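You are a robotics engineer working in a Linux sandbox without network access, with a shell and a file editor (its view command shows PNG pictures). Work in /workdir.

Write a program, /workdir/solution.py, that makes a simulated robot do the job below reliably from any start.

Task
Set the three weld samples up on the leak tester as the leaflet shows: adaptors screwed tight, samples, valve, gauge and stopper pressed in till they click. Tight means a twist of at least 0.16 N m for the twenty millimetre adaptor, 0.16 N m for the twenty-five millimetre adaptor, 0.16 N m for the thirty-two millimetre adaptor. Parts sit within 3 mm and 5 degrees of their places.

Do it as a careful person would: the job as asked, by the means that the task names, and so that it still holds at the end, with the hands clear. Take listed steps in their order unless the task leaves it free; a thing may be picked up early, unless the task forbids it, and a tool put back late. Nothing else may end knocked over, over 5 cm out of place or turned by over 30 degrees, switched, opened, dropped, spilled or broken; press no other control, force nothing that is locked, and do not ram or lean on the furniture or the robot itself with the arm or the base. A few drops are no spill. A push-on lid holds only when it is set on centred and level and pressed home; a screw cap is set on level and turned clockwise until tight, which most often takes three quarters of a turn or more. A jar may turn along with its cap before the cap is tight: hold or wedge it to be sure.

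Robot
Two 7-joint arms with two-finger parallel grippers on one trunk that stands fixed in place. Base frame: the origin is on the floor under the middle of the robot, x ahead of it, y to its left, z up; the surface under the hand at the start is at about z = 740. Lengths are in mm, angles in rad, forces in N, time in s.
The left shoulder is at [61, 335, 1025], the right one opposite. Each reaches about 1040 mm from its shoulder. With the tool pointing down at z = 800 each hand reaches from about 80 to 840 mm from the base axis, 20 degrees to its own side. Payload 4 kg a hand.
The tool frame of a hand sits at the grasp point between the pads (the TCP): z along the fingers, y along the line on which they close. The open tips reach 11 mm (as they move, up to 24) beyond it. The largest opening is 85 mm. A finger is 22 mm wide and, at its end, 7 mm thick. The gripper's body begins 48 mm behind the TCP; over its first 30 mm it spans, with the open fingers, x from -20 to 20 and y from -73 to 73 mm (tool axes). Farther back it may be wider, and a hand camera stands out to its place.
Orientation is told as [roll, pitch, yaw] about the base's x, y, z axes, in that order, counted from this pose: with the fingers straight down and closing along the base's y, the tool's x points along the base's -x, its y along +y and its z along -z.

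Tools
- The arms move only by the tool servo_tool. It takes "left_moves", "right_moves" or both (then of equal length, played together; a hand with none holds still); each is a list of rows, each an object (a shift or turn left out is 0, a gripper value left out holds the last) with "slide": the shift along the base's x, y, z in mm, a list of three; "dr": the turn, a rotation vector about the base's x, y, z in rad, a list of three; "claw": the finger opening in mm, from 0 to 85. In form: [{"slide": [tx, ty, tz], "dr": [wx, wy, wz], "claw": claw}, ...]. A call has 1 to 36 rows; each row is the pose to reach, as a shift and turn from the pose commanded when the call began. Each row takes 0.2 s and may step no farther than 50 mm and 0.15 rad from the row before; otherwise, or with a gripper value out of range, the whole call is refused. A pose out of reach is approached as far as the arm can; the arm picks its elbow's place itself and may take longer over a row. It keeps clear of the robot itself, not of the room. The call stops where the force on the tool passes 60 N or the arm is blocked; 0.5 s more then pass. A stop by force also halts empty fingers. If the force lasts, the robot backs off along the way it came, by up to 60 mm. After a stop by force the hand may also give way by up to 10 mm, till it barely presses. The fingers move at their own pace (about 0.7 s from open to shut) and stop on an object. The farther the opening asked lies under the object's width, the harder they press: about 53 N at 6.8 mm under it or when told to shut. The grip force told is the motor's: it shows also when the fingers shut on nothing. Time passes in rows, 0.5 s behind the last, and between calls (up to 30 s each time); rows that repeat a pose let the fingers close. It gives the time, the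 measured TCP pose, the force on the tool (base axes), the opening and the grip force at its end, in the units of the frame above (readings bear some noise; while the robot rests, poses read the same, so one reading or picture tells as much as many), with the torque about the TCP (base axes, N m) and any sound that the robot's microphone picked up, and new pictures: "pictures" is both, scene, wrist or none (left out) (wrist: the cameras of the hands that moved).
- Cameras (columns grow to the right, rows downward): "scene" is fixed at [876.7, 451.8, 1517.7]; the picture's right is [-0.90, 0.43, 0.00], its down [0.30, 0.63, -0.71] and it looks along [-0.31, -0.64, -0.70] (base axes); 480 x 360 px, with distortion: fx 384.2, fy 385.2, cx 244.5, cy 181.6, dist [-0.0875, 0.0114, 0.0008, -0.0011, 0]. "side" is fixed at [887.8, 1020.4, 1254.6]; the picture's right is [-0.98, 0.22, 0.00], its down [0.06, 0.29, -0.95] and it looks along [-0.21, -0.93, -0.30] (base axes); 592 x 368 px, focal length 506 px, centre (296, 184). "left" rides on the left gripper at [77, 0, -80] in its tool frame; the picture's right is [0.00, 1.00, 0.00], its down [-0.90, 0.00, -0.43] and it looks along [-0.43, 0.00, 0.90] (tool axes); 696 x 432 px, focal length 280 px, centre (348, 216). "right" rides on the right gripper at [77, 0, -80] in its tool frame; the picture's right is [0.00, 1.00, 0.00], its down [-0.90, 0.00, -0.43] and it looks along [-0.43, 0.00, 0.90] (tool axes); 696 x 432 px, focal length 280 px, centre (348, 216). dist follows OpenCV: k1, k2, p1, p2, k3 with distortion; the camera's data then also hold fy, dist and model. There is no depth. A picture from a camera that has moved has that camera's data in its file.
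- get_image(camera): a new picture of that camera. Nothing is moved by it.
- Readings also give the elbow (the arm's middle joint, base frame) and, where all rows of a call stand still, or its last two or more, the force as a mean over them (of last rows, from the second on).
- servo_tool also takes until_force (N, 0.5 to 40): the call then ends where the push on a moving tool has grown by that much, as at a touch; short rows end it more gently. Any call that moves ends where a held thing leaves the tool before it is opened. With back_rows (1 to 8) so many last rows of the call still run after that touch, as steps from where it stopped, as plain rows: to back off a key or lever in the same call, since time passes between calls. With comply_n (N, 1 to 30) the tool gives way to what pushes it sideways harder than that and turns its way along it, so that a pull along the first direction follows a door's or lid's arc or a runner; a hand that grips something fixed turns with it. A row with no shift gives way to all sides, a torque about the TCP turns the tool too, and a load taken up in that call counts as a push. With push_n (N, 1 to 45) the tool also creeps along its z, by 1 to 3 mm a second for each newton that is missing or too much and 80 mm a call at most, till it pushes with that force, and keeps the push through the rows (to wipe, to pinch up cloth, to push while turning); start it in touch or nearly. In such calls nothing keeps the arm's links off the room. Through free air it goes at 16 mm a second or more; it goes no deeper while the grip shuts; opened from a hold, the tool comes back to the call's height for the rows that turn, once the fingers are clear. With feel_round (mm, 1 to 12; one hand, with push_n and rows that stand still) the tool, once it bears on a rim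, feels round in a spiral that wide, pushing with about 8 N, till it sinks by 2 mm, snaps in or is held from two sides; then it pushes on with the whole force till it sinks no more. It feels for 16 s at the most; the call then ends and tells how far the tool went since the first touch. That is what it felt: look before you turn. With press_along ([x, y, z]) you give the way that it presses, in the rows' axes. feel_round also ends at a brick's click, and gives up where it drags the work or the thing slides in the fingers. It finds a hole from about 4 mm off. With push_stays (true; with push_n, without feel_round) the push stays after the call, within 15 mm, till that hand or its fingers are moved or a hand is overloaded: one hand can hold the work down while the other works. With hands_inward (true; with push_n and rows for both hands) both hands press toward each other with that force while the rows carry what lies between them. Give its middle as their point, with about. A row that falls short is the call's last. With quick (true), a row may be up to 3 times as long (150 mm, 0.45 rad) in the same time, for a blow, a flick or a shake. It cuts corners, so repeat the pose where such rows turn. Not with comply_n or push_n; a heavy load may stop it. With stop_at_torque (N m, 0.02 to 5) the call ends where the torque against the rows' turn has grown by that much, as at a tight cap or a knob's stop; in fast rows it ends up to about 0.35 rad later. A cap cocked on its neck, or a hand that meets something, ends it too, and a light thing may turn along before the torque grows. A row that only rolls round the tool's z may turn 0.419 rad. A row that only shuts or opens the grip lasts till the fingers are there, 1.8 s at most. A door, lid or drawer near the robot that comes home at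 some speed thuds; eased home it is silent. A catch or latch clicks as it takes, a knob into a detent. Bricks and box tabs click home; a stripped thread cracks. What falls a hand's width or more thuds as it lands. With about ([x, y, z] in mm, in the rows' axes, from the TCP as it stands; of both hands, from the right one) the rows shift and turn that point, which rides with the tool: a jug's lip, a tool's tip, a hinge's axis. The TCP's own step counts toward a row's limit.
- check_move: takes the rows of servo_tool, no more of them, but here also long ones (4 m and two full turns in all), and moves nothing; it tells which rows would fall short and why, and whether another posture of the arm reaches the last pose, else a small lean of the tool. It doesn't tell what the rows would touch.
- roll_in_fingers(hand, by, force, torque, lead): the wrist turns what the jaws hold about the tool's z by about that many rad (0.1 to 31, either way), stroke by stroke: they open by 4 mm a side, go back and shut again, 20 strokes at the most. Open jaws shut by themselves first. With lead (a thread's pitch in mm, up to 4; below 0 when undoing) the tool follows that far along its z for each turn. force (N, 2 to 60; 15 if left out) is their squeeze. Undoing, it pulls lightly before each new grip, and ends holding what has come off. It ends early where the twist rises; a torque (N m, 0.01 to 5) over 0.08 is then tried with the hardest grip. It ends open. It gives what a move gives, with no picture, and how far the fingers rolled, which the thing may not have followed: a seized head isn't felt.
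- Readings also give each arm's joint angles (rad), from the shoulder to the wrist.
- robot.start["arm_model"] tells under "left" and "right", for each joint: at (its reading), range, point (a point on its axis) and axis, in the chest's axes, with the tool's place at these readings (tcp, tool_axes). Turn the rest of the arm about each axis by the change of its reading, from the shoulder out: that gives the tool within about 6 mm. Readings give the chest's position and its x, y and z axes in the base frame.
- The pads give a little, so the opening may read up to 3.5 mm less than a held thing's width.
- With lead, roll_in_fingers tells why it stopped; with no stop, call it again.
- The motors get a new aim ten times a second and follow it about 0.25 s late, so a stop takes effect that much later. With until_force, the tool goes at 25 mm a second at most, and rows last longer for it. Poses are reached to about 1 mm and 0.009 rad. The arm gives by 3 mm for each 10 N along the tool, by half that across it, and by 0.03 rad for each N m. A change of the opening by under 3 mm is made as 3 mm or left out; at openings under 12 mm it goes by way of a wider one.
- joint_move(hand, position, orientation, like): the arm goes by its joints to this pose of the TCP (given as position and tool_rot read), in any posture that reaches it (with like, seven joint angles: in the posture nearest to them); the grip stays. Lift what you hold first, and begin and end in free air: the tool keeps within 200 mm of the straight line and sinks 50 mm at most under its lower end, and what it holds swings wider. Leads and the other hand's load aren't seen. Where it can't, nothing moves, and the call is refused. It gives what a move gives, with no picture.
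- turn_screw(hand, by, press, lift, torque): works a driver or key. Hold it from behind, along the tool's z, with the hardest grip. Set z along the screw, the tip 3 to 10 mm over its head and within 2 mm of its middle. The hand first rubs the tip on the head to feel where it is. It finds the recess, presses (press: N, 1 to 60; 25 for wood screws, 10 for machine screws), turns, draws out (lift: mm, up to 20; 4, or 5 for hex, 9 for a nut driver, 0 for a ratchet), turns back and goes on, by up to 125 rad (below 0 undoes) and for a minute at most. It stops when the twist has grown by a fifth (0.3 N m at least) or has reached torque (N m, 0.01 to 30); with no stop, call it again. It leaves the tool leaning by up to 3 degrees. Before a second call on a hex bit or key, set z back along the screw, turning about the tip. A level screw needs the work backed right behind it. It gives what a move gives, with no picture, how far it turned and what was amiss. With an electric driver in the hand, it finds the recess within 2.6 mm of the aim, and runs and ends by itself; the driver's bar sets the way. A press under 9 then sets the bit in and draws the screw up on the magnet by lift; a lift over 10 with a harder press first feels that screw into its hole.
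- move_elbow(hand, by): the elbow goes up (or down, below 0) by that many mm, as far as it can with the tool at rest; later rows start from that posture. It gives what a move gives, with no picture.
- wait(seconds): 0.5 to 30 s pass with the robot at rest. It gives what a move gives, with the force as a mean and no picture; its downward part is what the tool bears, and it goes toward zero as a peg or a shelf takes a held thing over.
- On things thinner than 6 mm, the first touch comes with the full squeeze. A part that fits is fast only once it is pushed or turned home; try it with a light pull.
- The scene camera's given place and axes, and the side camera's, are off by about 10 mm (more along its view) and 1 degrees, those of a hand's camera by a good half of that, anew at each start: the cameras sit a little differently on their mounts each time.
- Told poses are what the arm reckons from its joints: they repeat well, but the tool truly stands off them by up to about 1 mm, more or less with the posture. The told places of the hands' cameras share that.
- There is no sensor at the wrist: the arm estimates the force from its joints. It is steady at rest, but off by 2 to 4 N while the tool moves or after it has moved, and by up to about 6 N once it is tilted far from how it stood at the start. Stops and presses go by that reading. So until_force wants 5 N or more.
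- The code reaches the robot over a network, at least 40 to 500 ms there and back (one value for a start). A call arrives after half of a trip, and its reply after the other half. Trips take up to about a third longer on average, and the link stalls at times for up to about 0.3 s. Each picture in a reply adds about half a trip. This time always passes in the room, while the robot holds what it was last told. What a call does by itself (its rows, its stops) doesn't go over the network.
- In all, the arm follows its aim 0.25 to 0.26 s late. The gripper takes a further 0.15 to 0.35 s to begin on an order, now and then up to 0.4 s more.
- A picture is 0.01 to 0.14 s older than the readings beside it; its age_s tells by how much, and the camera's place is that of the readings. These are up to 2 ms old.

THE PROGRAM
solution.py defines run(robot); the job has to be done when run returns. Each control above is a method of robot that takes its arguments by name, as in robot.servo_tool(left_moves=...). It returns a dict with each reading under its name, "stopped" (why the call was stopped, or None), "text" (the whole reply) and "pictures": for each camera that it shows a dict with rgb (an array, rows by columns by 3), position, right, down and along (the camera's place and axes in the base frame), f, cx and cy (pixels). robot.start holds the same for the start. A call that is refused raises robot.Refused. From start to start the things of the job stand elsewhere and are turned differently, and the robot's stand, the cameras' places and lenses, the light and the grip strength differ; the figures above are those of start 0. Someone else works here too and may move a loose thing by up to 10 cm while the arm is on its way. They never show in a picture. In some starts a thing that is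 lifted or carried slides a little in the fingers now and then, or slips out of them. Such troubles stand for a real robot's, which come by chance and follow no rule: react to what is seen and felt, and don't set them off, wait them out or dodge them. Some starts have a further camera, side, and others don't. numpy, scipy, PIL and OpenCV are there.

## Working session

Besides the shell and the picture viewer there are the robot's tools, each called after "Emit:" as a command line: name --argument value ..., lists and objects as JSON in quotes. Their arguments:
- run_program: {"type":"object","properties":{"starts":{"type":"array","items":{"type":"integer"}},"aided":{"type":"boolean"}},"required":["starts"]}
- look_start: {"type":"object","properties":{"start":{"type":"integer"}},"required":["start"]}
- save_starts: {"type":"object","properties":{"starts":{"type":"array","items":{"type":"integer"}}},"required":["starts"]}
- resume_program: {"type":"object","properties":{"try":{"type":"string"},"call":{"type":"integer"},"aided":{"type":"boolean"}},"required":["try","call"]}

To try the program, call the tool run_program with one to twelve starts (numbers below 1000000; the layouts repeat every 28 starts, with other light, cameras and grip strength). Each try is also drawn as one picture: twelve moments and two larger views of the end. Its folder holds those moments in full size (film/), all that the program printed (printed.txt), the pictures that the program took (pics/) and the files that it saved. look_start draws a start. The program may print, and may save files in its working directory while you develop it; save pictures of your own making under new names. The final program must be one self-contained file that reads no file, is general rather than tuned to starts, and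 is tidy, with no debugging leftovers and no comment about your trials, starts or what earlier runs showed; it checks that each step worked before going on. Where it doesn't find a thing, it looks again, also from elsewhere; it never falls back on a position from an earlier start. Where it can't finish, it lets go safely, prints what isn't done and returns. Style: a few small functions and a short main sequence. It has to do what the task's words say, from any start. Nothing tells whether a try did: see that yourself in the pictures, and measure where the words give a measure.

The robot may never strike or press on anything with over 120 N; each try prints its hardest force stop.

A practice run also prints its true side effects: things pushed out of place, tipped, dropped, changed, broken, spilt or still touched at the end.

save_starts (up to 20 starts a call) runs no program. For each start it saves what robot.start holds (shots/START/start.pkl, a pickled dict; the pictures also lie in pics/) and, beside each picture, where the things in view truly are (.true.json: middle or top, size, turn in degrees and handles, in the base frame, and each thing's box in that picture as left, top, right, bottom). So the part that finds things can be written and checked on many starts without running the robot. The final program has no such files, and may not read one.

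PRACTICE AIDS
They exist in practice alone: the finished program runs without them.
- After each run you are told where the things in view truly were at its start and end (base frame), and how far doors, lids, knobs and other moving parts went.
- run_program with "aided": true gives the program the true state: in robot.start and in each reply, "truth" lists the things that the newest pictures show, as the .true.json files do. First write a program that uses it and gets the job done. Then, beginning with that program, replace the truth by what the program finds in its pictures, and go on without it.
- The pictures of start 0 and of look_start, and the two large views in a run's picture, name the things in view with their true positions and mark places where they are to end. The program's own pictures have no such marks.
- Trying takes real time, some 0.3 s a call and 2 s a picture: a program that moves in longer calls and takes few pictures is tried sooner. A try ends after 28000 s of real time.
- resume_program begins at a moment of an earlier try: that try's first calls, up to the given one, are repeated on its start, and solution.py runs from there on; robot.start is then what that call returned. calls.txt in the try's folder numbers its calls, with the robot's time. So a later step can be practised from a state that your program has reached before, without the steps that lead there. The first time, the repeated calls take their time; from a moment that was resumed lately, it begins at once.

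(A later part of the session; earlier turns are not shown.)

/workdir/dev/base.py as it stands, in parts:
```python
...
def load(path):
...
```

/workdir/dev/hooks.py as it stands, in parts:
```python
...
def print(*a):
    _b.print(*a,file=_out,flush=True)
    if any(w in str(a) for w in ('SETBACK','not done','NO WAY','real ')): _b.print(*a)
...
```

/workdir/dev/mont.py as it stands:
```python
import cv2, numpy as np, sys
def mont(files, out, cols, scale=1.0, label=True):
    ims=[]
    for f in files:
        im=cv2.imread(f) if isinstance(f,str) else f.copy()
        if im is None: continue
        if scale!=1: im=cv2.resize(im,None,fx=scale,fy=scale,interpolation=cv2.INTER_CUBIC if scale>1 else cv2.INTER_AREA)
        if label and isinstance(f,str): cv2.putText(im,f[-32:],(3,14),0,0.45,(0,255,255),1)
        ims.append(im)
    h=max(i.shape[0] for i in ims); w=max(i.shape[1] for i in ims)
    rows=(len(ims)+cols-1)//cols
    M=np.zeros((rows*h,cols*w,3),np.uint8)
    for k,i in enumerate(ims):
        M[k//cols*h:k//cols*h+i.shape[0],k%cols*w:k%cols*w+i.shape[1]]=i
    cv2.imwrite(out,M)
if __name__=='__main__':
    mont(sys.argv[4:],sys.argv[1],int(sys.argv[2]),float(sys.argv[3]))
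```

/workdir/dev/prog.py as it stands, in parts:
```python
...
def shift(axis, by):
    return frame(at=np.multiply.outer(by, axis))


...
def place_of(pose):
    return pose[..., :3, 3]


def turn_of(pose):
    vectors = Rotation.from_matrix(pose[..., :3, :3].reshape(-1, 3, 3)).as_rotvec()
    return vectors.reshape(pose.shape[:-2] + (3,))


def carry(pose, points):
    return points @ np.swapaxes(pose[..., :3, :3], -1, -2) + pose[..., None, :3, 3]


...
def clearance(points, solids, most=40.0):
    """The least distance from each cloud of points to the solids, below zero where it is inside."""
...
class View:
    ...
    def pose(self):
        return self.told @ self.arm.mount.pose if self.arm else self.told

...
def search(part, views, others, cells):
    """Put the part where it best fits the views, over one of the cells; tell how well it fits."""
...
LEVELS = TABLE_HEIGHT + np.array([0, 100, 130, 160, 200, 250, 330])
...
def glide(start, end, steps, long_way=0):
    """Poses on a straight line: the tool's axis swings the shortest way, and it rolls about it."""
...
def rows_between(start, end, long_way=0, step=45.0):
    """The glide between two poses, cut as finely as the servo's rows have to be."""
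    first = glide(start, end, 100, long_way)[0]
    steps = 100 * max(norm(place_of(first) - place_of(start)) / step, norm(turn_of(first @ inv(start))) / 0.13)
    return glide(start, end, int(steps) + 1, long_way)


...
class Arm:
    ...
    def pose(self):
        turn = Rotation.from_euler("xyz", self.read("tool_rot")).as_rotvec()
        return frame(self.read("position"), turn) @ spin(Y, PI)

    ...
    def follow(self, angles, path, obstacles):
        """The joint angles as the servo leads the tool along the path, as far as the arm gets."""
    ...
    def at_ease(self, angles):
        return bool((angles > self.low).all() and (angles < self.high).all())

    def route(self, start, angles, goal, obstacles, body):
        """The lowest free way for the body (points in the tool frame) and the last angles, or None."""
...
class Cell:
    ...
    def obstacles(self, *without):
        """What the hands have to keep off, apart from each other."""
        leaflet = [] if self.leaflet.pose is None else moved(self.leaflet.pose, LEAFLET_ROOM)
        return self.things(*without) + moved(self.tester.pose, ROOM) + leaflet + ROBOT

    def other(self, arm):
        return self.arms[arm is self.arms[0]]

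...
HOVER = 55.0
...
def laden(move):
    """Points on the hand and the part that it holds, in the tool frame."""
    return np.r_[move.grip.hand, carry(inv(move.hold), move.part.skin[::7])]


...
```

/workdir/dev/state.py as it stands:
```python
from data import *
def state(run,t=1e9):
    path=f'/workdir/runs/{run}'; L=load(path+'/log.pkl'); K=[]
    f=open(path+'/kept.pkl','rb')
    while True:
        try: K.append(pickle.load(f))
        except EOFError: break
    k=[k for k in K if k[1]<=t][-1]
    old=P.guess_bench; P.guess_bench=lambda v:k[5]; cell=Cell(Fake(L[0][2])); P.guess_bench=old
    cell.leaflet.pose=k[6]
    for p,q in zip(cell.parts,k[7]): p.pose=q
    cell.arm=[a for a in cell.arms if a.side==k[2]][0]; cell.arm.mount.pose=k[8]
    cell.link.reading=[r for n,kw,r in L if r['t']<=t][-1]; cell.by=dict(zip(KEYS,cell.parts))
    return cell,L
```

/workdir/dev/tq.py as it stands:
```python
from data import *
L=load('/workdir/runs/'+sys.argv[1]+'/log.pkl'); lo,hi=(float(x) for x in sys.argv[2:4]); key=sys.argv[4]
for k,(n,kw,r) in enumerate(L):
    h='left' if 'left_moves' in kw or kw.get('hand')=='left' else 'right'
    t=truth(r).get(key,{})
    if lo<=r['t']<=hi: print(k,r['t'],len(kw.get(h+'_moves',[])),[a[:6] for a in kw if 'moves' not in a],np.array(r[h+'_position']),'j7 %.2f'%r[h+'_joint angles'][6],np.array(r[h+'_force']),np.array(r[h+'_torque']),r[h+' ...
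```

```bash
cd /workdir/dev; python3 tq.py 019_start25 300 322 a20 | cut -c1-170; echo; python3 tq.py 019_start25 808 826 gau | cut -c1-170; echo;  python3 tq.py 019_start25 886 900 gau | cut -c1-170; echo; python3 tq.py 019_start10 75 92 a25 | cut -c1-170; echo; python3 tq.py 019_start10 546 562 a25 | cut -c1-170; echo; python3 tq.py 019_start16 73 90 a25 | cut -c1-170
```

```text
86 301.2 1 ['until_'] [ 536.  -215.2  769.7] j7 -0.05 [-2.3  0.3  0.1] [-0.18 -0.28  0.11] 42.0   [ 537. -215.  756.] 86.0 0
87 302.9 1 [] [ 536.6 -215.   770.4] j7 -0.05 [-1.1 -0.1  0.2] [-0.08 -0.18  0.06] 34.0   [ 536. -215.  756.] 86.0 0
88 303.9 1 ['pictur'] [ 536.6 -215.   770.4] j7 -0.05 [-1.3 -0.2  0.1] [-0.09 -0.19  0.06] 34.0   [ 536. -215.  756.] 86.0 0
89 306.3 17 [] [ 563.9 -166.1  870.4] j7 -0.15 [-0.7  0.2 -2.1] [-0.28 -0.17 -0.05] 26.0 row 6  thud [ 430. -147.  757.] 106.0 5
90 308.5 1 ['until_'] [ 563.8 -165.9  905.7] j7 -0.14 [-0.6  0.5 -2.5] [-0.28 -0.25  0.04] 26.0   [ 427. -149.  756.] 130.0 0
91 311.9 12 [] [ 351.8  129.1 1092.7] j7 -0.17 [-0.6 -0.1 -1.2] [-0.16 -0.18  0.02] 26.0   [ 427. -149.  756.] 130.0 0
92 316.0 11 [] [609.8 117.9 977.3] j7 0.00 [-2.7  0.3 -1.6] [-0.29 -0.4   0.08] 85.2   [ 427. -149.  756.] 130.0 0
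93 317.0 1 ['pictur'] [609.7 117.8 977.5] j7 0.00 [-2.9  0.4 -1.6] [-0.31 -0.41  0.09] 85.2   [ 427. -149.  756.] 130.0 0
94 321.9 19 [] [ 497.1 -159.2 1048.4] j7 0.86 [-1.4  0.4 -1. ] [-0.21 -0.2   0.06] 85.2   [ 427. -149.  756.] 130.0 0

260 809.8 1 ['until_'] [670.5  73.3 932.5] j7 0.81 [-1.1  0.4  0. ] [-0.27 -0.21 -0.05] 58.8   [668.  74. 914.] 11.0 0
261 811.4 1 [] [670.2  72.6 933.1] j7 0.82 [-1.3  0.5  1. ] [-0.19 -0.13 -0.09] 49.5   [669.  74. 914.] 13.0 1
262 812.5 1 ['pictur'] [670.2  72.6 933.1] j7 0.82 [-1.2  0.8  1.1] [-0.21 -0.12 -0.07] 49.5   [669.  74. 914.] 13.0 1
263 814.6 17 [] [670.8  71.9 988.9] j7 0.67 [-0.5  0.4 -1.1] [-0.23 -0.19  0.02] 41.5 row 5  thud, thud [367.  68. 767.] 82.0 80
264 816.8 1 ['until_'] [ 670.9   71.9 1024. ] j7 0.71 [ 0.  -0.5 -1.3] [-0.24 -0.01 -0.21] 41.5   [365.  51. 755.] 74.0 96
265 820.2 12 [] [ 384.2  188.9 1092.7] j7 0.65 [-0.4  0.4  0.4] [-0.16 -0.23  0.04] 41.5   [365.  51. 755.] 74.0 96
266 823.9 11 [] [ 503.8  -60.8 1051.8] j7 -0.23 [-0.5 -1.2 -0.2] [-0.06 -0.17 -0.01] 84.8   [365.  51. 755.] 74.0 96
267 824.9 1 ['pictur'] [ 503.6  -60.8 1051.6] j7 -0.23 [-0.5 -1.2 -0.2] [-0.06 -0.18  0.01] 84.8   [365.  51. 755.] 74.0 96

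287 888.1 1 ['until_'] [390.1  44.9 770.2] j7 -0.59 [-2.6  0.  -0.2] [-0.38 -0.41 -0.09] 58.0   [365.  51. 755.] 74.0 96
288 889.7 1 [] [390.3  44.9 770.7] j7 -0.59 [-2.6 -0.5 -0.5] [-0.29 -0.36 -0.17] 50.0   [365.  51. 755.] 75.0 96
289 890.8 1 ['pictur'] [390.3  44.9 770.7] j7 -0.59 [-2.7 -0.3 -0.5] [-0.31 -0.4  -0.16] 50.0   [365.  51. 755.] 75.0 96
290 892.8 12 [] [390.5  45.2 947.9] j7 -0.63 [-3.7 -1.3 -2.4] [-0.02 -0.26 -0.18] 42.0 row 5   [404.  43. 755.] 84.0 96
291 895.0 1 ['until_'] [390.5  45.5 982.7] j7 -0.64 [-2.5 -0.9 -3.4] [-0.15 -0.08 -0.26] 42.0   [404.  43. 755.] 84.0 96
292 898.3 12 [] [ 351.7  129.1 1093.3] j7 -0.73 [-1.4  1.7 -1.6] [-0.27 -0.3   0.04] 42.0   [404.  43. 755.] 84.0 96

23 76.4 1 ['until_'] [ 355.6 -140.2  769.4] j7 -0.79 [ 2.6 -0.6 -0.8] [0.22 0.41 0.01] 47.2   [ 354. -141.  756.] 42.0 0
24 77.9 1 [] [ 355.7 -140.3  770.7] j7 -0.79 [-0.2 -0.1  1.9] [ 0.16  0.04 -0.06] 38.3   [ 354. -140.  756.] 42.0 0
25 78.8 1 ['pictur'] [ 355.7 -140.4  770.7] j7 -0.79 [0.6 0.1 2.9] [ 0.15  0.13 -0.04] 38.3   [ 354. -140.  756.] 42.0 0
26 82.1 15 [] [453.9   2.1 839.1] j7 -1.39 [ 1.4 -2.  -0.5] [ 0.29  0.28 -0.17] 29.2 row 12  [363. -10. 756.] 89.0 180
27 84.2 1 ['until_'] [453.7   2.2 874.9] j7 -1.42 [ 1.8  0.5 -1. ] [-0.13  0.36 -0.32] 32.1   [363. -10. 756.] 89.0 180
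28 87.3 12 [] [ 351.5  128.9 1092.5] j7 -1.34 [ 1.3  0.1 -2. ] [ 0.    0.28 -0.01] 32.1   [363. -10. 756.] 89.0 180
29 90.4 9 [] [453.7  -2.2 985.1] j7 -1.34 [ 2.4 -1.7 -1.1] [ 0.16  0.3  -0.11] 85.3   [363. -10. 756.] 89.0 180
30 91.3 1 ['pictur'] [453.6  -2.2 985.4] j7 -1.34 [ 2.4 -1.7 -1.2] [ 0.18  0.29 -0.12] 85.3   [363. -10. 756.] 89.0 180

176 547.5 1 ['until_'] [ 385.6 -321.4  767.7] j7 1.87 [-1.  -1.5  0.7] [0.22 0.12 0.04] 47.2   [ 385. -307.  760.] 0.0 90
177 549.4 1 [] [ 385.4 -321.5  768. ] j7 1.87 [-1.6 -1.4  0.1] [ 0.3   0.06 -0.04] 38.9   [ 385. -307.  759.] 0.0 90
178 550.3 1 ['pictur'] [ 385.4 -321.5  768. ] j7 1.87 [-1.5 -1.5  0.1] [ 0.3   0.07 -0.03] 38.9   [ 385. -307.  759.] 0.0 90
179 552.1 19 [] [ 383.1 -299.   841.1] j7 1.74 [-0.6 -1.5 -0.2] [ 0.35  0.08 -0.24] 31.3 row 4   [ 379. -310.  760.] 0.0 90
180 554.2 1 ['until_'] [ 383.  -299.1  875.9] j7 1.72 [ 0.1 -2.  -1.6] [ 0.5   0.34 -0.14] 31.3   [ 379. -310.  760.] 0.0 90
181 557.5 12 [] [ 412.6 -367.3 1093.7] j7 1.52 [ 1.8 -1.3  1.8] [ 0.11  0.26 -0.05] 31.3   [ 379. -310.  760.] 0.0 90
182 559.2 0 ['hand', 'by'] [ 412.6 -367.6 1093.3] j7 1.63 [ 2.4 -1.1  0.8] [0.18 0.38 0.  ] 31.3   [ 379. -310.  760.] 0.0 90

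23 74.8 1 ['until_'] [430.4 163.6 769.4] j7 -0.60 [ 1.4  1.4 -0.8] [-0.3   0.19  0.13] 47.2   [430. 163. 756.] 175.0 0
24 76.7 1 [] [430.3 163.6 769.2] j7 -0.60 [ 1.3  1.4 -1.4] [-0.28  0.14  0.12] 38.7   [430. 164. 756.] 175.0 0
25 77.5 1 ['pictur'] [430.3 163.6 769.2] j7 -0.60 [ 1.4  1.3 -1.4] [-0.3   0.16  0.14] 38.7   [430. 164. 756.] 175.0 0
26 79.1 12 [] [433.6 169.8 840.5] j7 -0.53 [-0.1 -0.2  0.6] [ 0.03 -0.01  0.02] 30.8 row 4   [429. 183. 756.] 177.0 0
27 81.2 1 ['until_'] [433.  170.  875.4] j7 -0.54 [-0.4 -0.1 -0.2] [-0.1  -0.04 -0.04] 31.2   [429. 183. 756.] 177.0 0
28 84.3 12 [] [ 383.5  185.1 1093.2] j7 -0.53 [-0.1  1.2 -1.3] [-0.37 -0.05  0.1 ] 31.2   [429. 183. 756.] 177.0 0
29 87.8 10 [] [ 460.4  -39.1 1022.2] j7 -0.48 [-1.3  0.4 -0.7] [ 0.04 -0.11 -0.13] 85.2   [429. 183. 756.] 177.0 0
30 88.6 1 ['pictur'] [ 460.5  -38.8 1022.3] j7 -0.48 [-1.4  0.3 -0.9] [ 0.06 -0.13 -0.13] 85.2   [429. 183. 756.] 177.0 0
```

```bash
cd /workdir; for s in 25 6 10 13 16 0 3 1; do echo "== $s"; awk '/_part/{name=$0; d=""} /^  descend/{d=$0} /^  feel/{print substr(name,1,58) " | " substr(d,11,28) " | " substr($0,3,34)}' runs/019_start$s/dev.txt | sed 's/fit_part //; s/  */ /g'; done; grep -c "fit_part" runs/019_start*/dev.txt
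```

```text
== 25
554 25 mm sample left 34 2.2 [18. 75.] | 577.3 [ 0.62 -0.19 14.83] F | feel 595.6 [-0.88 -3.49 1.63] F [
656 20 mm sample left 29 1.1 [10. 75.] | 683.5 [-0.53 0.04 15.52] F | feel 690.3 [-1.23 0.94 -0.58] F [
747 gauge left 50 4.1 [ 6. 90.] | 781.3 [0.53 0.46 9.89] F [-4 | feel 790.9 [ 2.83 4.76 -0.01] F [
1046 stopper right 30 1.5 [16. 16.] | 1079.8 [-0.51 0.46 12.41] F | feel 1083.6 [1.39 0.96 3.11] F [1.
== 6
662 gauge left 50 3.7 [21. 75.] | 699.3 [ 0.26 -0.35 10.59] F | feel 701.9 [0.26 0.55 2.39] F [-0.
785 stopper left 30 1.1 [0. 0.] | 812.5 [-0.12 -0.16 12.82] F | feel 818.4 [1.08 3.64 3.32] F [0. 
== 10
1096 gauge right 50 3.5 [36. 60.] | 1126.2 [-0.21 -0.64 12.75] F | feel 1143.5 [-0.01 -7.14 11.45] F 
== 13
646 gauge left 50 4.2 [21. 75.] | 684.1 [ 0.16 0.07 13.12] F | feel 692.8 [-0.74 1.47 2.62] F [
== 16
517 25 mm sample left 34 1.7 [18. 75.] | 540.6 [-0.27 -0.32 17.87] F | feel 544.1 [-0.57 -2.32 1.87] F [
602 20 mm sample left 29 1.1 [10. 75.] | 633.1 [-0.07 0.23 14.95] F | feel 641.4 [-2.17 4.93 3.05] F [
703 gauge left 50 3.6 [36. 60.] | 737.5 [-0.04 -0.32 10.72] F | feel 744.5 [1.96 2.48 1.52] F [0.7
== 0
== 3
796 25 mm sample left 34 1.8 [18. 75.] | 822.6 [-0.35 0.6 16.76] F | feel 832.4 [-0.95 1.5 1.46] F [
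847 32 mm sample left 41 0.7 [35. 50.] | 877.0 [-0.2 -0.84 17.75] F | feel 881.7 [-1.5 -1.54 2.05] F [
897 20 mm sample left 29 2.3 [18. 75.] | 925.6 [ 0.52 0.9 14.36] F | feel 930.7 [ 0.22 1.9 -0.24] F [
== 1
890 25 mm sample left 34 1.0 [26. 60.] | 925.8 [-0.06 0.28 15.26] F | feel 928.6 [-0.66 -0.82 0.86] F [
946 32 mm sample right 41 1.3 [10. 75.] | 973.6 [-0.43 0.04 15.75] F | feel 976.6 [-0.63 -0.86 1.05] F [
992 20 mm sample right 29 1.1 [25. 60.] | 1013.7 [ 0.14 0.36 14.82] F | feel 1016.8 [-0.96 0.96 0.22] F 
runs/019_start0/dev.txt:11
runs/019_start1/dev.txt:13
runs/019_start10/dev.txt:13
runs/019_start13/dev.txt:10
runs/019_start16/dev.txt:11
runs/019_start25/dev.txt:14
runs/019_start3/dev.txt:11
runs/019_start6/dev.txt:10
```

```bash
cd /workdir/dev; cat > t31.py <<'E'
from state import *
import warnings; warnings.simplefilter('ignore')
for run,t in (('019_start1',368),('019_start10',366),('019_start10',906),('019_start0',636.9)):
    L=load(f'/workdir/runs/{run}/log.pkl'); 
    k=[i for i,(n,kw,r) in enumerate(L) if r['t']<=t+1 and 'pictures' in kw][-1]
    cell,L=state(run,L[k][2]['t']); a=cell.arm
    print(run,L[k][2]['t'],a.side,place_of(a.pose),a.angles,a.at_ease(a.angles))
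print(a.low,a.high,cell.arms[0].low,cell.arms[0].high)
for run,t in (('019_start3',104),('019_start3',1192),('019_start25',1219)):
    cell,L=state(run,t)
    for n,kw,r in L:
        if t-25<r['t']<t+8:
            h='left' if 'left_moves' in kw or kw.get('hand')=='left' else 'right'
            print(' ',r['t'],n[:6],h,len(kw.get(h+'_moves',[])),'pic' if 'pictures' in kw else '',np.array(r[h+'_position']),np.array(r[h+'_joint angles']))
    print()
E
python3 t31.py
```

```text
019_start1 367.6 right [ 314.5 -239.7  776.1] [ 0.05  0.66 -0.37  2.15  0.3   0.67  2.77] True
019_start10 366.7 left [373.7  -8.8 772.4] [ 0.71  0.99  0.16  1.36 -0.44  1.29 -0.36] True
019_start10 905.5 left [363.5  34.6 771.3] [1.14 1.11 0.22 1.25 0.21 1.47 0.49] True
019_start0 637.1 right [553.7  -5.2 771.8] [ 1.46  1.11  0.88  1.85 -0.33  0.07 -0.93] False
[-2.95 -2.1  -2.15  0.23 -2.75  0.13 -2.85] [2.95 2.1  2.15 2.43 2.75 1.98 2.85] [-2.95 -2.1  -2.15  0.23 -2.75  0.13 -2.85] [2.95 2.1  2.15 2.43 2.75 1.98 2.85]
  79.2 servo_ left 1  [801.4 106.3 774.4] [ 0.4   1.26  0.58  0.66 -0.76  1.11 -2.44]
  81.0 servo_ left 1  [801.3 106.4 774.9] [ 0.4   1.25  0.58  0.66 -0.76  1.11 -2.44]
  82.0 servo_ left 1 pic [801.3 106.4 774.9] [ 0.4   1.25  0.58  0.66 -0.76  1.11 -2.44]
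  86.1 servo_ left 15  [752.   85.9 870.3] [ 0.5   1.04  0.48  0.79 -0.45  1.16 -1.21]
  89.8 servo_ left 15  [684.4  60.2 870.7] [0.56 0.93 0.19 0.98 0.   1.09 0.38]
  94.0 servo_ left 14  [631.6  37.3 833.5] [ 0.56  0.95 -0.09  1.09  0.4   1.09  1.56]
  95.0 servo_ left 1 pic [631.3  37.4 833.1] [ 0.56  0.95 -0.09  1.09  0.4   1.09  1.56]
  97.1 servo_ left 1  [630.2  36.2 814.6] [ 0.57  0.97 -0.08  1.11  0.41  1.05  1.54]
  98.3 servo_ left 1  [630.2  36.2 814.7] [ 0.57  0.97 -0.08  1.11  0.41  1.05  1.54]
  100.8 servo_ left 9  [633.7  37.3 816.1] [0.55 1.28 0.07 0.4  0.08 1.71 0.59]
  101.7 servo_ left 1  [633.7  37.3 816.1] [0.55 1.28 0.07 0.4  0.08 1.71 0.59]
  104.0 servo_ left 1  [634.6  38.5 814. ] [0.55 1.28 0.07 0.39 0.08 1.71 0.58]
  109.8 servo_ left 1  [634.7  38.7 814.1] [0.55 1.28 0.07 0.39 0.08 1.71 0.58]

  1168.1 servo_ right 1  [568.1 -25.3 918. ] [ 0.89  0.85  0.78  1.13 -0.57  1.36 -2.28]
  1170.4 servo_ right 8  [569.  -24.7 916.1] [ 0.89  0.86  0.77  1.14 -0.57  1.35 -2.28]
  1172.7 servo_ right 8  [568.7 -24.7 916.2] [ 0.89  0.85  0.77  1.14 -0.57  1.35 -2.28]
  1174.4 servo_ right 1  [568.8 -24.7 916.1] [ 0.89  0.85  0.77  1.14 -0.57  1.35 -2.28]
  1176.5 servo_ right 1  [566.7 -26.3 950. ] [ 0.88  0.83  0.78  1.08 -0.54  1.43 -2.3 ]
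  1179.5 servo_ right 11  [ 548.5 -307.4 1023. ] [ 0.48  0.58  0.89  1.33 -0.53  1.52 -2.11]
  1182.4 servo_ right 11  [ 362.6 -513.2 1092.3] [ 0.44  0.16  1.18  1.63 -0.15  1.46 -2.1 ]
  1183.4 move_e right 0  [ 362.9 -513.3 1092.6] [ 0.44  0.16  1.18  1.62 -0.15  1.46 -2.1 ]
  1184.4 move_e right 0  [ 362.9 -513.3 1092.6] [ 0.44  0.16  1.18  1.62 -0.15  1.46 -2.1 ]
  1186.0 move_e right 0  [ 362.9 -513.3 1092.6] [ 0.44  0.16  1.18  1.62 -0.15  1.46 -2.1 ]
  1187.6 move_e right 0  [ 362.9 -513.3 1092.6] [ 0.44  0.16  1.18  1.62 -0.15  1.46 -2.1 ]
  1189.2 move_e right 0  [ 362.9 -513.3 1092.6] [ 0.44  0.16  1.18  1.62 -0.15  1.46 -2.1 ]
  1190.4 move_e right 0  [ 362.9 -513.3 1092.6] [ 0.44  0.16  1.18  1.62 -0.15  1.46 -2.1 ]
  1192.1 move_e right 0  [ 362.9 -513.3 1092.6] [ 0.44  0.16  1.18  1.62 -0.15  1.46 -2.1 ]
  1195.9 servo_ right 12  [ 364.4 -149.1 1093.7] [ 1.06  0.09  0.59  1.62 -0.05  1.43 -2.03]
  1199.2 servo_ right 9  [ 398.4  -44.6 1055.6] [ 1.29  0.44  0.52  1.4   0.19  1.47 -1.94]

  1195.1 servo_ right 12  [664.3  70.  963.6] [ 0.05  1.03 -1.23  1.17  1.13  1.02  2.76]
  1196.2 servo_ right 1 pic [664.3  70.1 963.4] [ 0.05  1.03 -1.23  1.17  1.13  1.02  2.76]
  1198.5 servo_ right 1  [665.   70.5 944.3] [ 0.05  1.04 -1.2   1.2   1.15  0.97  2.73]
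  1199.6 servo_ right 1  [664.6  70.7 940.3] [ 0.05  1.05 -1.2   1.21  1.16  0.96  2.74]
  1202.0 servo_ right 8  [664.9  71.4 938.1] [ 0.04  1.04 -1.19  1.23  1.17  0.93  2.72]
  1204.5 servo_ right 8  [665.1  71.1 936.7] [ 0.04  1.04 -1.19  1.25  1.18  0.91  2.71]
  1206.9 servo_ right 8  [665.2  71.1 936.8] [ 0.04  1.04 -1.19  1.23  1.16  0.93  2.72]
  1208.6 servo_ right 1  [665.2  71.  936.9] [ 0.04  1.04 -1.19  1.23  1.16  0.93  2.72]
  1210.8 servo_ right 1  [663.3  70.  968.3] [ 0.06  1.01 -1.21  1.16  1.1   1.02  2.78]
  1214.1 servo_ right 12  [ 597.  -324.8 1021.4] [-0.47  0.69 -1.1   1.34  0.83  1.43  2.4 ]
  1217.2 servo_ right 11  [ 355.6 -526.2 1093.4] [-1.47  0.22 -1.09  1.58  0.2   1.46  2.17]
  1218.9 move_e right 0  [ 355.9 -526.3 1093.5] [-1.23  0.16 -0.76  1.58  0.11  1.44  2.27]
  1225.5 servo_ right 12  [ 356.7 -136.5 1093.5] [-0.34  0.26 -1.16  1.57  0.23  1.47  2.01]
```

```bash
cd /workdir/dev; cat > t32.py <<'E'
from state import *
import re
for d in sorted(glob.glob('/workdir/runs/%s_start*'%sys.argv[1])):
    L=load(d+'/log.pkl'); run=d.split('/')[-1]; name=''
    for line in open(d+'/dev.txt'):
        if '_part' in line: name=line.strip()
        if line.startswith('  feel'):
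            t=float(line.split()[1]); e=np.array(re.search(r'\[(.*?)\]',line).group(1).split(),float)
            cell,_=state(run,t); a=cell.arm; y=a.pose[:3,1]; f=np.cross(y,Z); f=f*np.sign(f@a.pose[:3,2]+1e-6)
            print(run[4:],name[:60].ljust(60),'lateral %.1f  ahead %.1f  z %.1f'%(e@y,e@f,e[2]),'cam up' if a.pose[2,0]>0 else 'cam down', 'y.z %.2f'%y[2])
E
python3 t32.py 019; python3 - <<'E'
from data import *
L=load('/workdir/runs/019_start1/log.pkl')
for s in ('left','right'): print(np.array(L[0][2]['arm_model'][s]['axis']),L[0][2]['arm_model'][s]['at'],L[0][2]['arm_model'][s]['range'])
E
```

```text
start1 890 fit_part 25 mm sample left 34 1.0 [26. 60.]              lateral -0.8  ahead -0.7  z 0.9 cam down y.z 0.00
start1 946 fit_part 32 mm sample right 41 1.3 [10. 75.]             lateral -0.4  ahead -1.0  z 1.1 cam up y.z -0.00
start1 992 fit_part 20 mm sample right 29 1.1 [25. 60.]             lateral -0.0  ahead -1.4  z 0.2 cam down y.z -0.00
start10 1096 fit_part gauge right 50 3.5 [36. 60.]                   lateral 3.6  ahead -6.1  z 11.4 cam down y.z -0.01
start13 646 fit_part gauge left 50 4.2 [21. 75.]                     lateral 1.1  ahead -1.2  z 2.6 cam up y.z -0.01
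start16 517 fit_part 25 mm sample left 34 1.7 [18. 75.]              lateral -0.7  ahead -2.3  z 1.9 cam down y.z -0.02
start16 602 fit_part 20 mm sample left 29 1.1 [10. 75.]              lateral -0.6  ahead -5.4  z 3.0 cam up y.z 0.00
start16 703 fit_part gauge left 50 3.6 [36. 60.]                     lateral 2.0  ahead -2.5  z 1.5 cam down y.z 0.02
start25 554 fit_part 25 mm sample left 34 2.2 [18. 75.]              lateral -1.1  ahead 3.4  z 1.6 cam down y.z 0.01
start25 656 fit_part 20 mm sample left 29 1.1 [10. 75.]              lateral 0.9  ahead -1.3  z -0.6 cam up y.z -0.02
start25 747 fit_part gauge left 50 4.1 [ 6. 90.]                     lateral 3.8  ahead -4.0  z -0.0 cam down y.z 0.00
start25 1046 fit_part stopper right 30 1.5 [16. 16.]                 lateral -0.6  ahead 1.6  z 3.1 cam up y.z -0.00
start3 796 fit_part 25 mm sample left 34 1.8 [18. 75.]              lateral 0.9  ahead -1.5  z 1.5 cam up y.z -0.01
start3 847 fit_part 32 mm sample left 41 0.7 [35. 50.]              lateral 0.0  ahead -2.1  z 2.0 cam up y.z -0.00
start3 897 fit_part 20 mm sample left 29 2.3 [18. 75.]              lateral -0.2  ahead -1.9  z -0.2 cam up y.z -0.00
start6 662 fit_part gauge left 50 3.7 [21. 75.]                     lateral -0.1  ahead -0.6  z 2.4 cam up y.z -0.01
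start6 785 fit_part stopper left 30 1.1 [0. 0.]                     lateral 0.1  ahead -3.8  z 3.3 cam down y.z 0.00
[[ 0.    0.   -1.  ]
 [-0.02  1.    0.  ]
 [ 0.31  0.01  0.95]
 [ 0.57  0.8  -0.19]
 [ 0.8  -0.59 -0.12]
 [ 0.6   0.8  -0.  ]
 [ 0.   -0.   -1.  ]] [-0.01676, 0.32044, -0.65869, 1.43257, 0.19513, 1.45456, 2.50245] [[-3.05433, 3.05433], [-2.19911, 2.19911], [-3.05433, 3.05433], [0.03491, 2.53073], [-3.05433, 3.05433], [-2.04204, 2.04204], [-3.05433, 3.05433]]
[[ 0.    0.    1.  ]
 [ 0.69  0.72  0.  ]
 [-0.46  0.45 -0.77]
 [-0.52  0.56  0.64]
 [-0.69 -0.72  0.07]
 [-0.72  0.69 -0.  ]
 [-0.   -0.    1.  ]] [-0.7662, 0.69866, -1.52646, 1.62176, 0.70023, 1.50168, 2.337] [[-3.05433, 3.05433], [-2.19911, 2.19911], [-3.05433, 3.05433], [0.03491, 2.53073], [-3.05433, 3.05433], [-2.04204, 2.04204], [-3.05433, 3.05433]]
```

```bash
cd /workdir/dev; cat > t33.py <<'E'
from state import *
import warnings; warnings.simplefilter('ignore')
def why(arm,start,angles,goal,obstacles,body):
    for long_way in (0,1):
        for level in LEVELS:
            up, over = (shift(Z, max(level - pose[2, 3], 0)) @ pose for pose in (start, goal))
            across = rows_between(up, over, long_way)
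            c=clearance(carry(glide(up, over, 2 * len(across), long_way), body), obstacles, 20).min()
            if c<20: continue
            path = np.r_[[start], rows_between(start, up), [up], across, [over], rows_between(over, goal)]
            trace = arm.follow(angles, path, obstacles); t2=arm.follow(angles,path,[])
            print('   ',long_way,level,len(path),len(trace),len(t2),trace[-1] if trace else None, arm.at_ease(trace[-1]) if trace else None); break
for run,t0,t1,key,planner in (('019_start1',351,367.6,'a20',plan_fitting),('019_start10',352,366.7,'a25',plan_clearing),('019_start10',894,905.5,'s32',plan_fitting),('019_start0',623,637.1,'s32',plan_fitting)):
    cell,L=state(run,t1); p=cell.by[key]; a=cell.arm; a.calibrated=True
    cell2,_=state(run,t1-2); p.pose=cell2.by[key].pose
    for q in cell.parts: q.done=q.in_mouth
    late=cell.link.reading; cell.link.reading=[r for n,kw,r in L if r['t']<=t0+.5][-1]
    m=planner(cell,p); pick=p.pose@m.hold
    way=a.route(a.pose,a.angles,shift(Z,HOVER)@pick,cell.obstacles(),m.grip.hand)
    print(run,key,m.cost,place_of(pick),way[1]); why(a,pick,way[1],m.goal@m.hold,cell.obstacles(p)+cell.other(a).solids,laden(m))
    cell.link.reading=late; print(' actual',place_of(a.pose),a.angles,norm(turn_of(a.pose@inv(pick))))
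    why(a,a.pose,a.angles,shift(Z,p.depth+14 if planner is plan_fitting else 20)@m.goal@m.hold,cell.obstacles(p)+cell.other(a).solids,laden(m))
E
python3 t33.py
```

```text
019_start1 a20 0.698562495840351 [ 315.38 -239.13  775.97] [ 0.32  0.48 -0.    2.12 -0.02  0.82 -0.04]
    0 870.0 33 33 33 [ 0.18  1.05 -0.62  1.13  0.77  0.9   2.5 ] True
    1 870.0 33 29 29 [ 0.78  0.93  0.74  1.16 -0.66  1.   -2.8 ] True
 actual [ 314.5 -239.7  776.1] [ 0.05  0.66 -0.37  2.15  0.3   0.67  2.77] 3.1356987227679674
    0 870.0 17 3 3 [-0.01  0.51 -0.45  2.11  0.22  0.87  2.83] True
    1 870.0 56 3 3 [-0.01  0.51 -0.45  2.11  0.22  0.87  2.83] True
019_start10 a25 6.154278287776014 [373.8   -9.06 772.37] [ 0.69  0.9   0.13  1.33 -0.39  1.39 -0.43]
    0 840.0 24 24 24 [ 1.4   1.33  0.86  1.48 -0.12  1.36 -2.21] True
    1 840.0 42 36 36 [ 0.57  1.11 -0.66  1.43  0.82  1.84  2.81] True
 actual [373.7  -8.8 772.4] [ 0.71  0.99  0.16  1.36 -0.44  1.29 -0.36] 0.004793722537541396
    0 840.0 24 20 24 [ 1.4   1.18  0.92  1.49 -0.09  1.45 -2.03] True
    1 840.0 43 37 37 [ 0.58  1.1  -0.63  1.44  0.8   1.82  2.84] True
019_start10 s32 1.0162394280348646 [364.19  34.29 771.55] [1.14 1.02 0.22 1.25 0.23 1.56 0.52]
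    0 940.0 31 31 31 [ 1.42  1.16  0.94  0.98 -0.17  1.49 -1.82] True
    1 990.0 39 25 25 [ 0.96  0.91 -0.29  0.88  0.71  1.92  2.78] True
 actual [363.5  34.6 771.3] [1.14 1.11 0.22 1.25 0.21 1.47 0.49] 0.0033006370030217035
    0 940.0 30 29 30 [ 1.41  1.09  0.98  0.9  -0.15  1.6  -1.77] True
    1 990.0 38 25 25 [ 0.96  0.91 -0.29  0.88  0.7   1.92  2.78] True
019_start0 s32 0.682569509749204 [553.8   -5.85 770.61] [ 1.22  0.84  0.47  1.85  1.25  0.37 -2.28]
    0 990.0 34 34 34 [ 0.51  0.58 -0.03  2.06  1.4   0.61  0.84] True
    1 940.0 36 16 16 [ 1.2   0.55  0.59  1.89  0.77  0.49 -2.85] True
 actual [553.7  -5.2 771.8] [ 1.46  1.11  0.88  1.85 -0.33  0.07 -0.93] 0.008153826962902342
    0 990.0 34 1 34 [ 1.46  1.11  0.87  1.86 -0.33  0.07 -0.93] False
    1 940.0 35 1 31 [ 1.46  1.11  0.87  1.86 -0.33  0.07 -0.93] False
```

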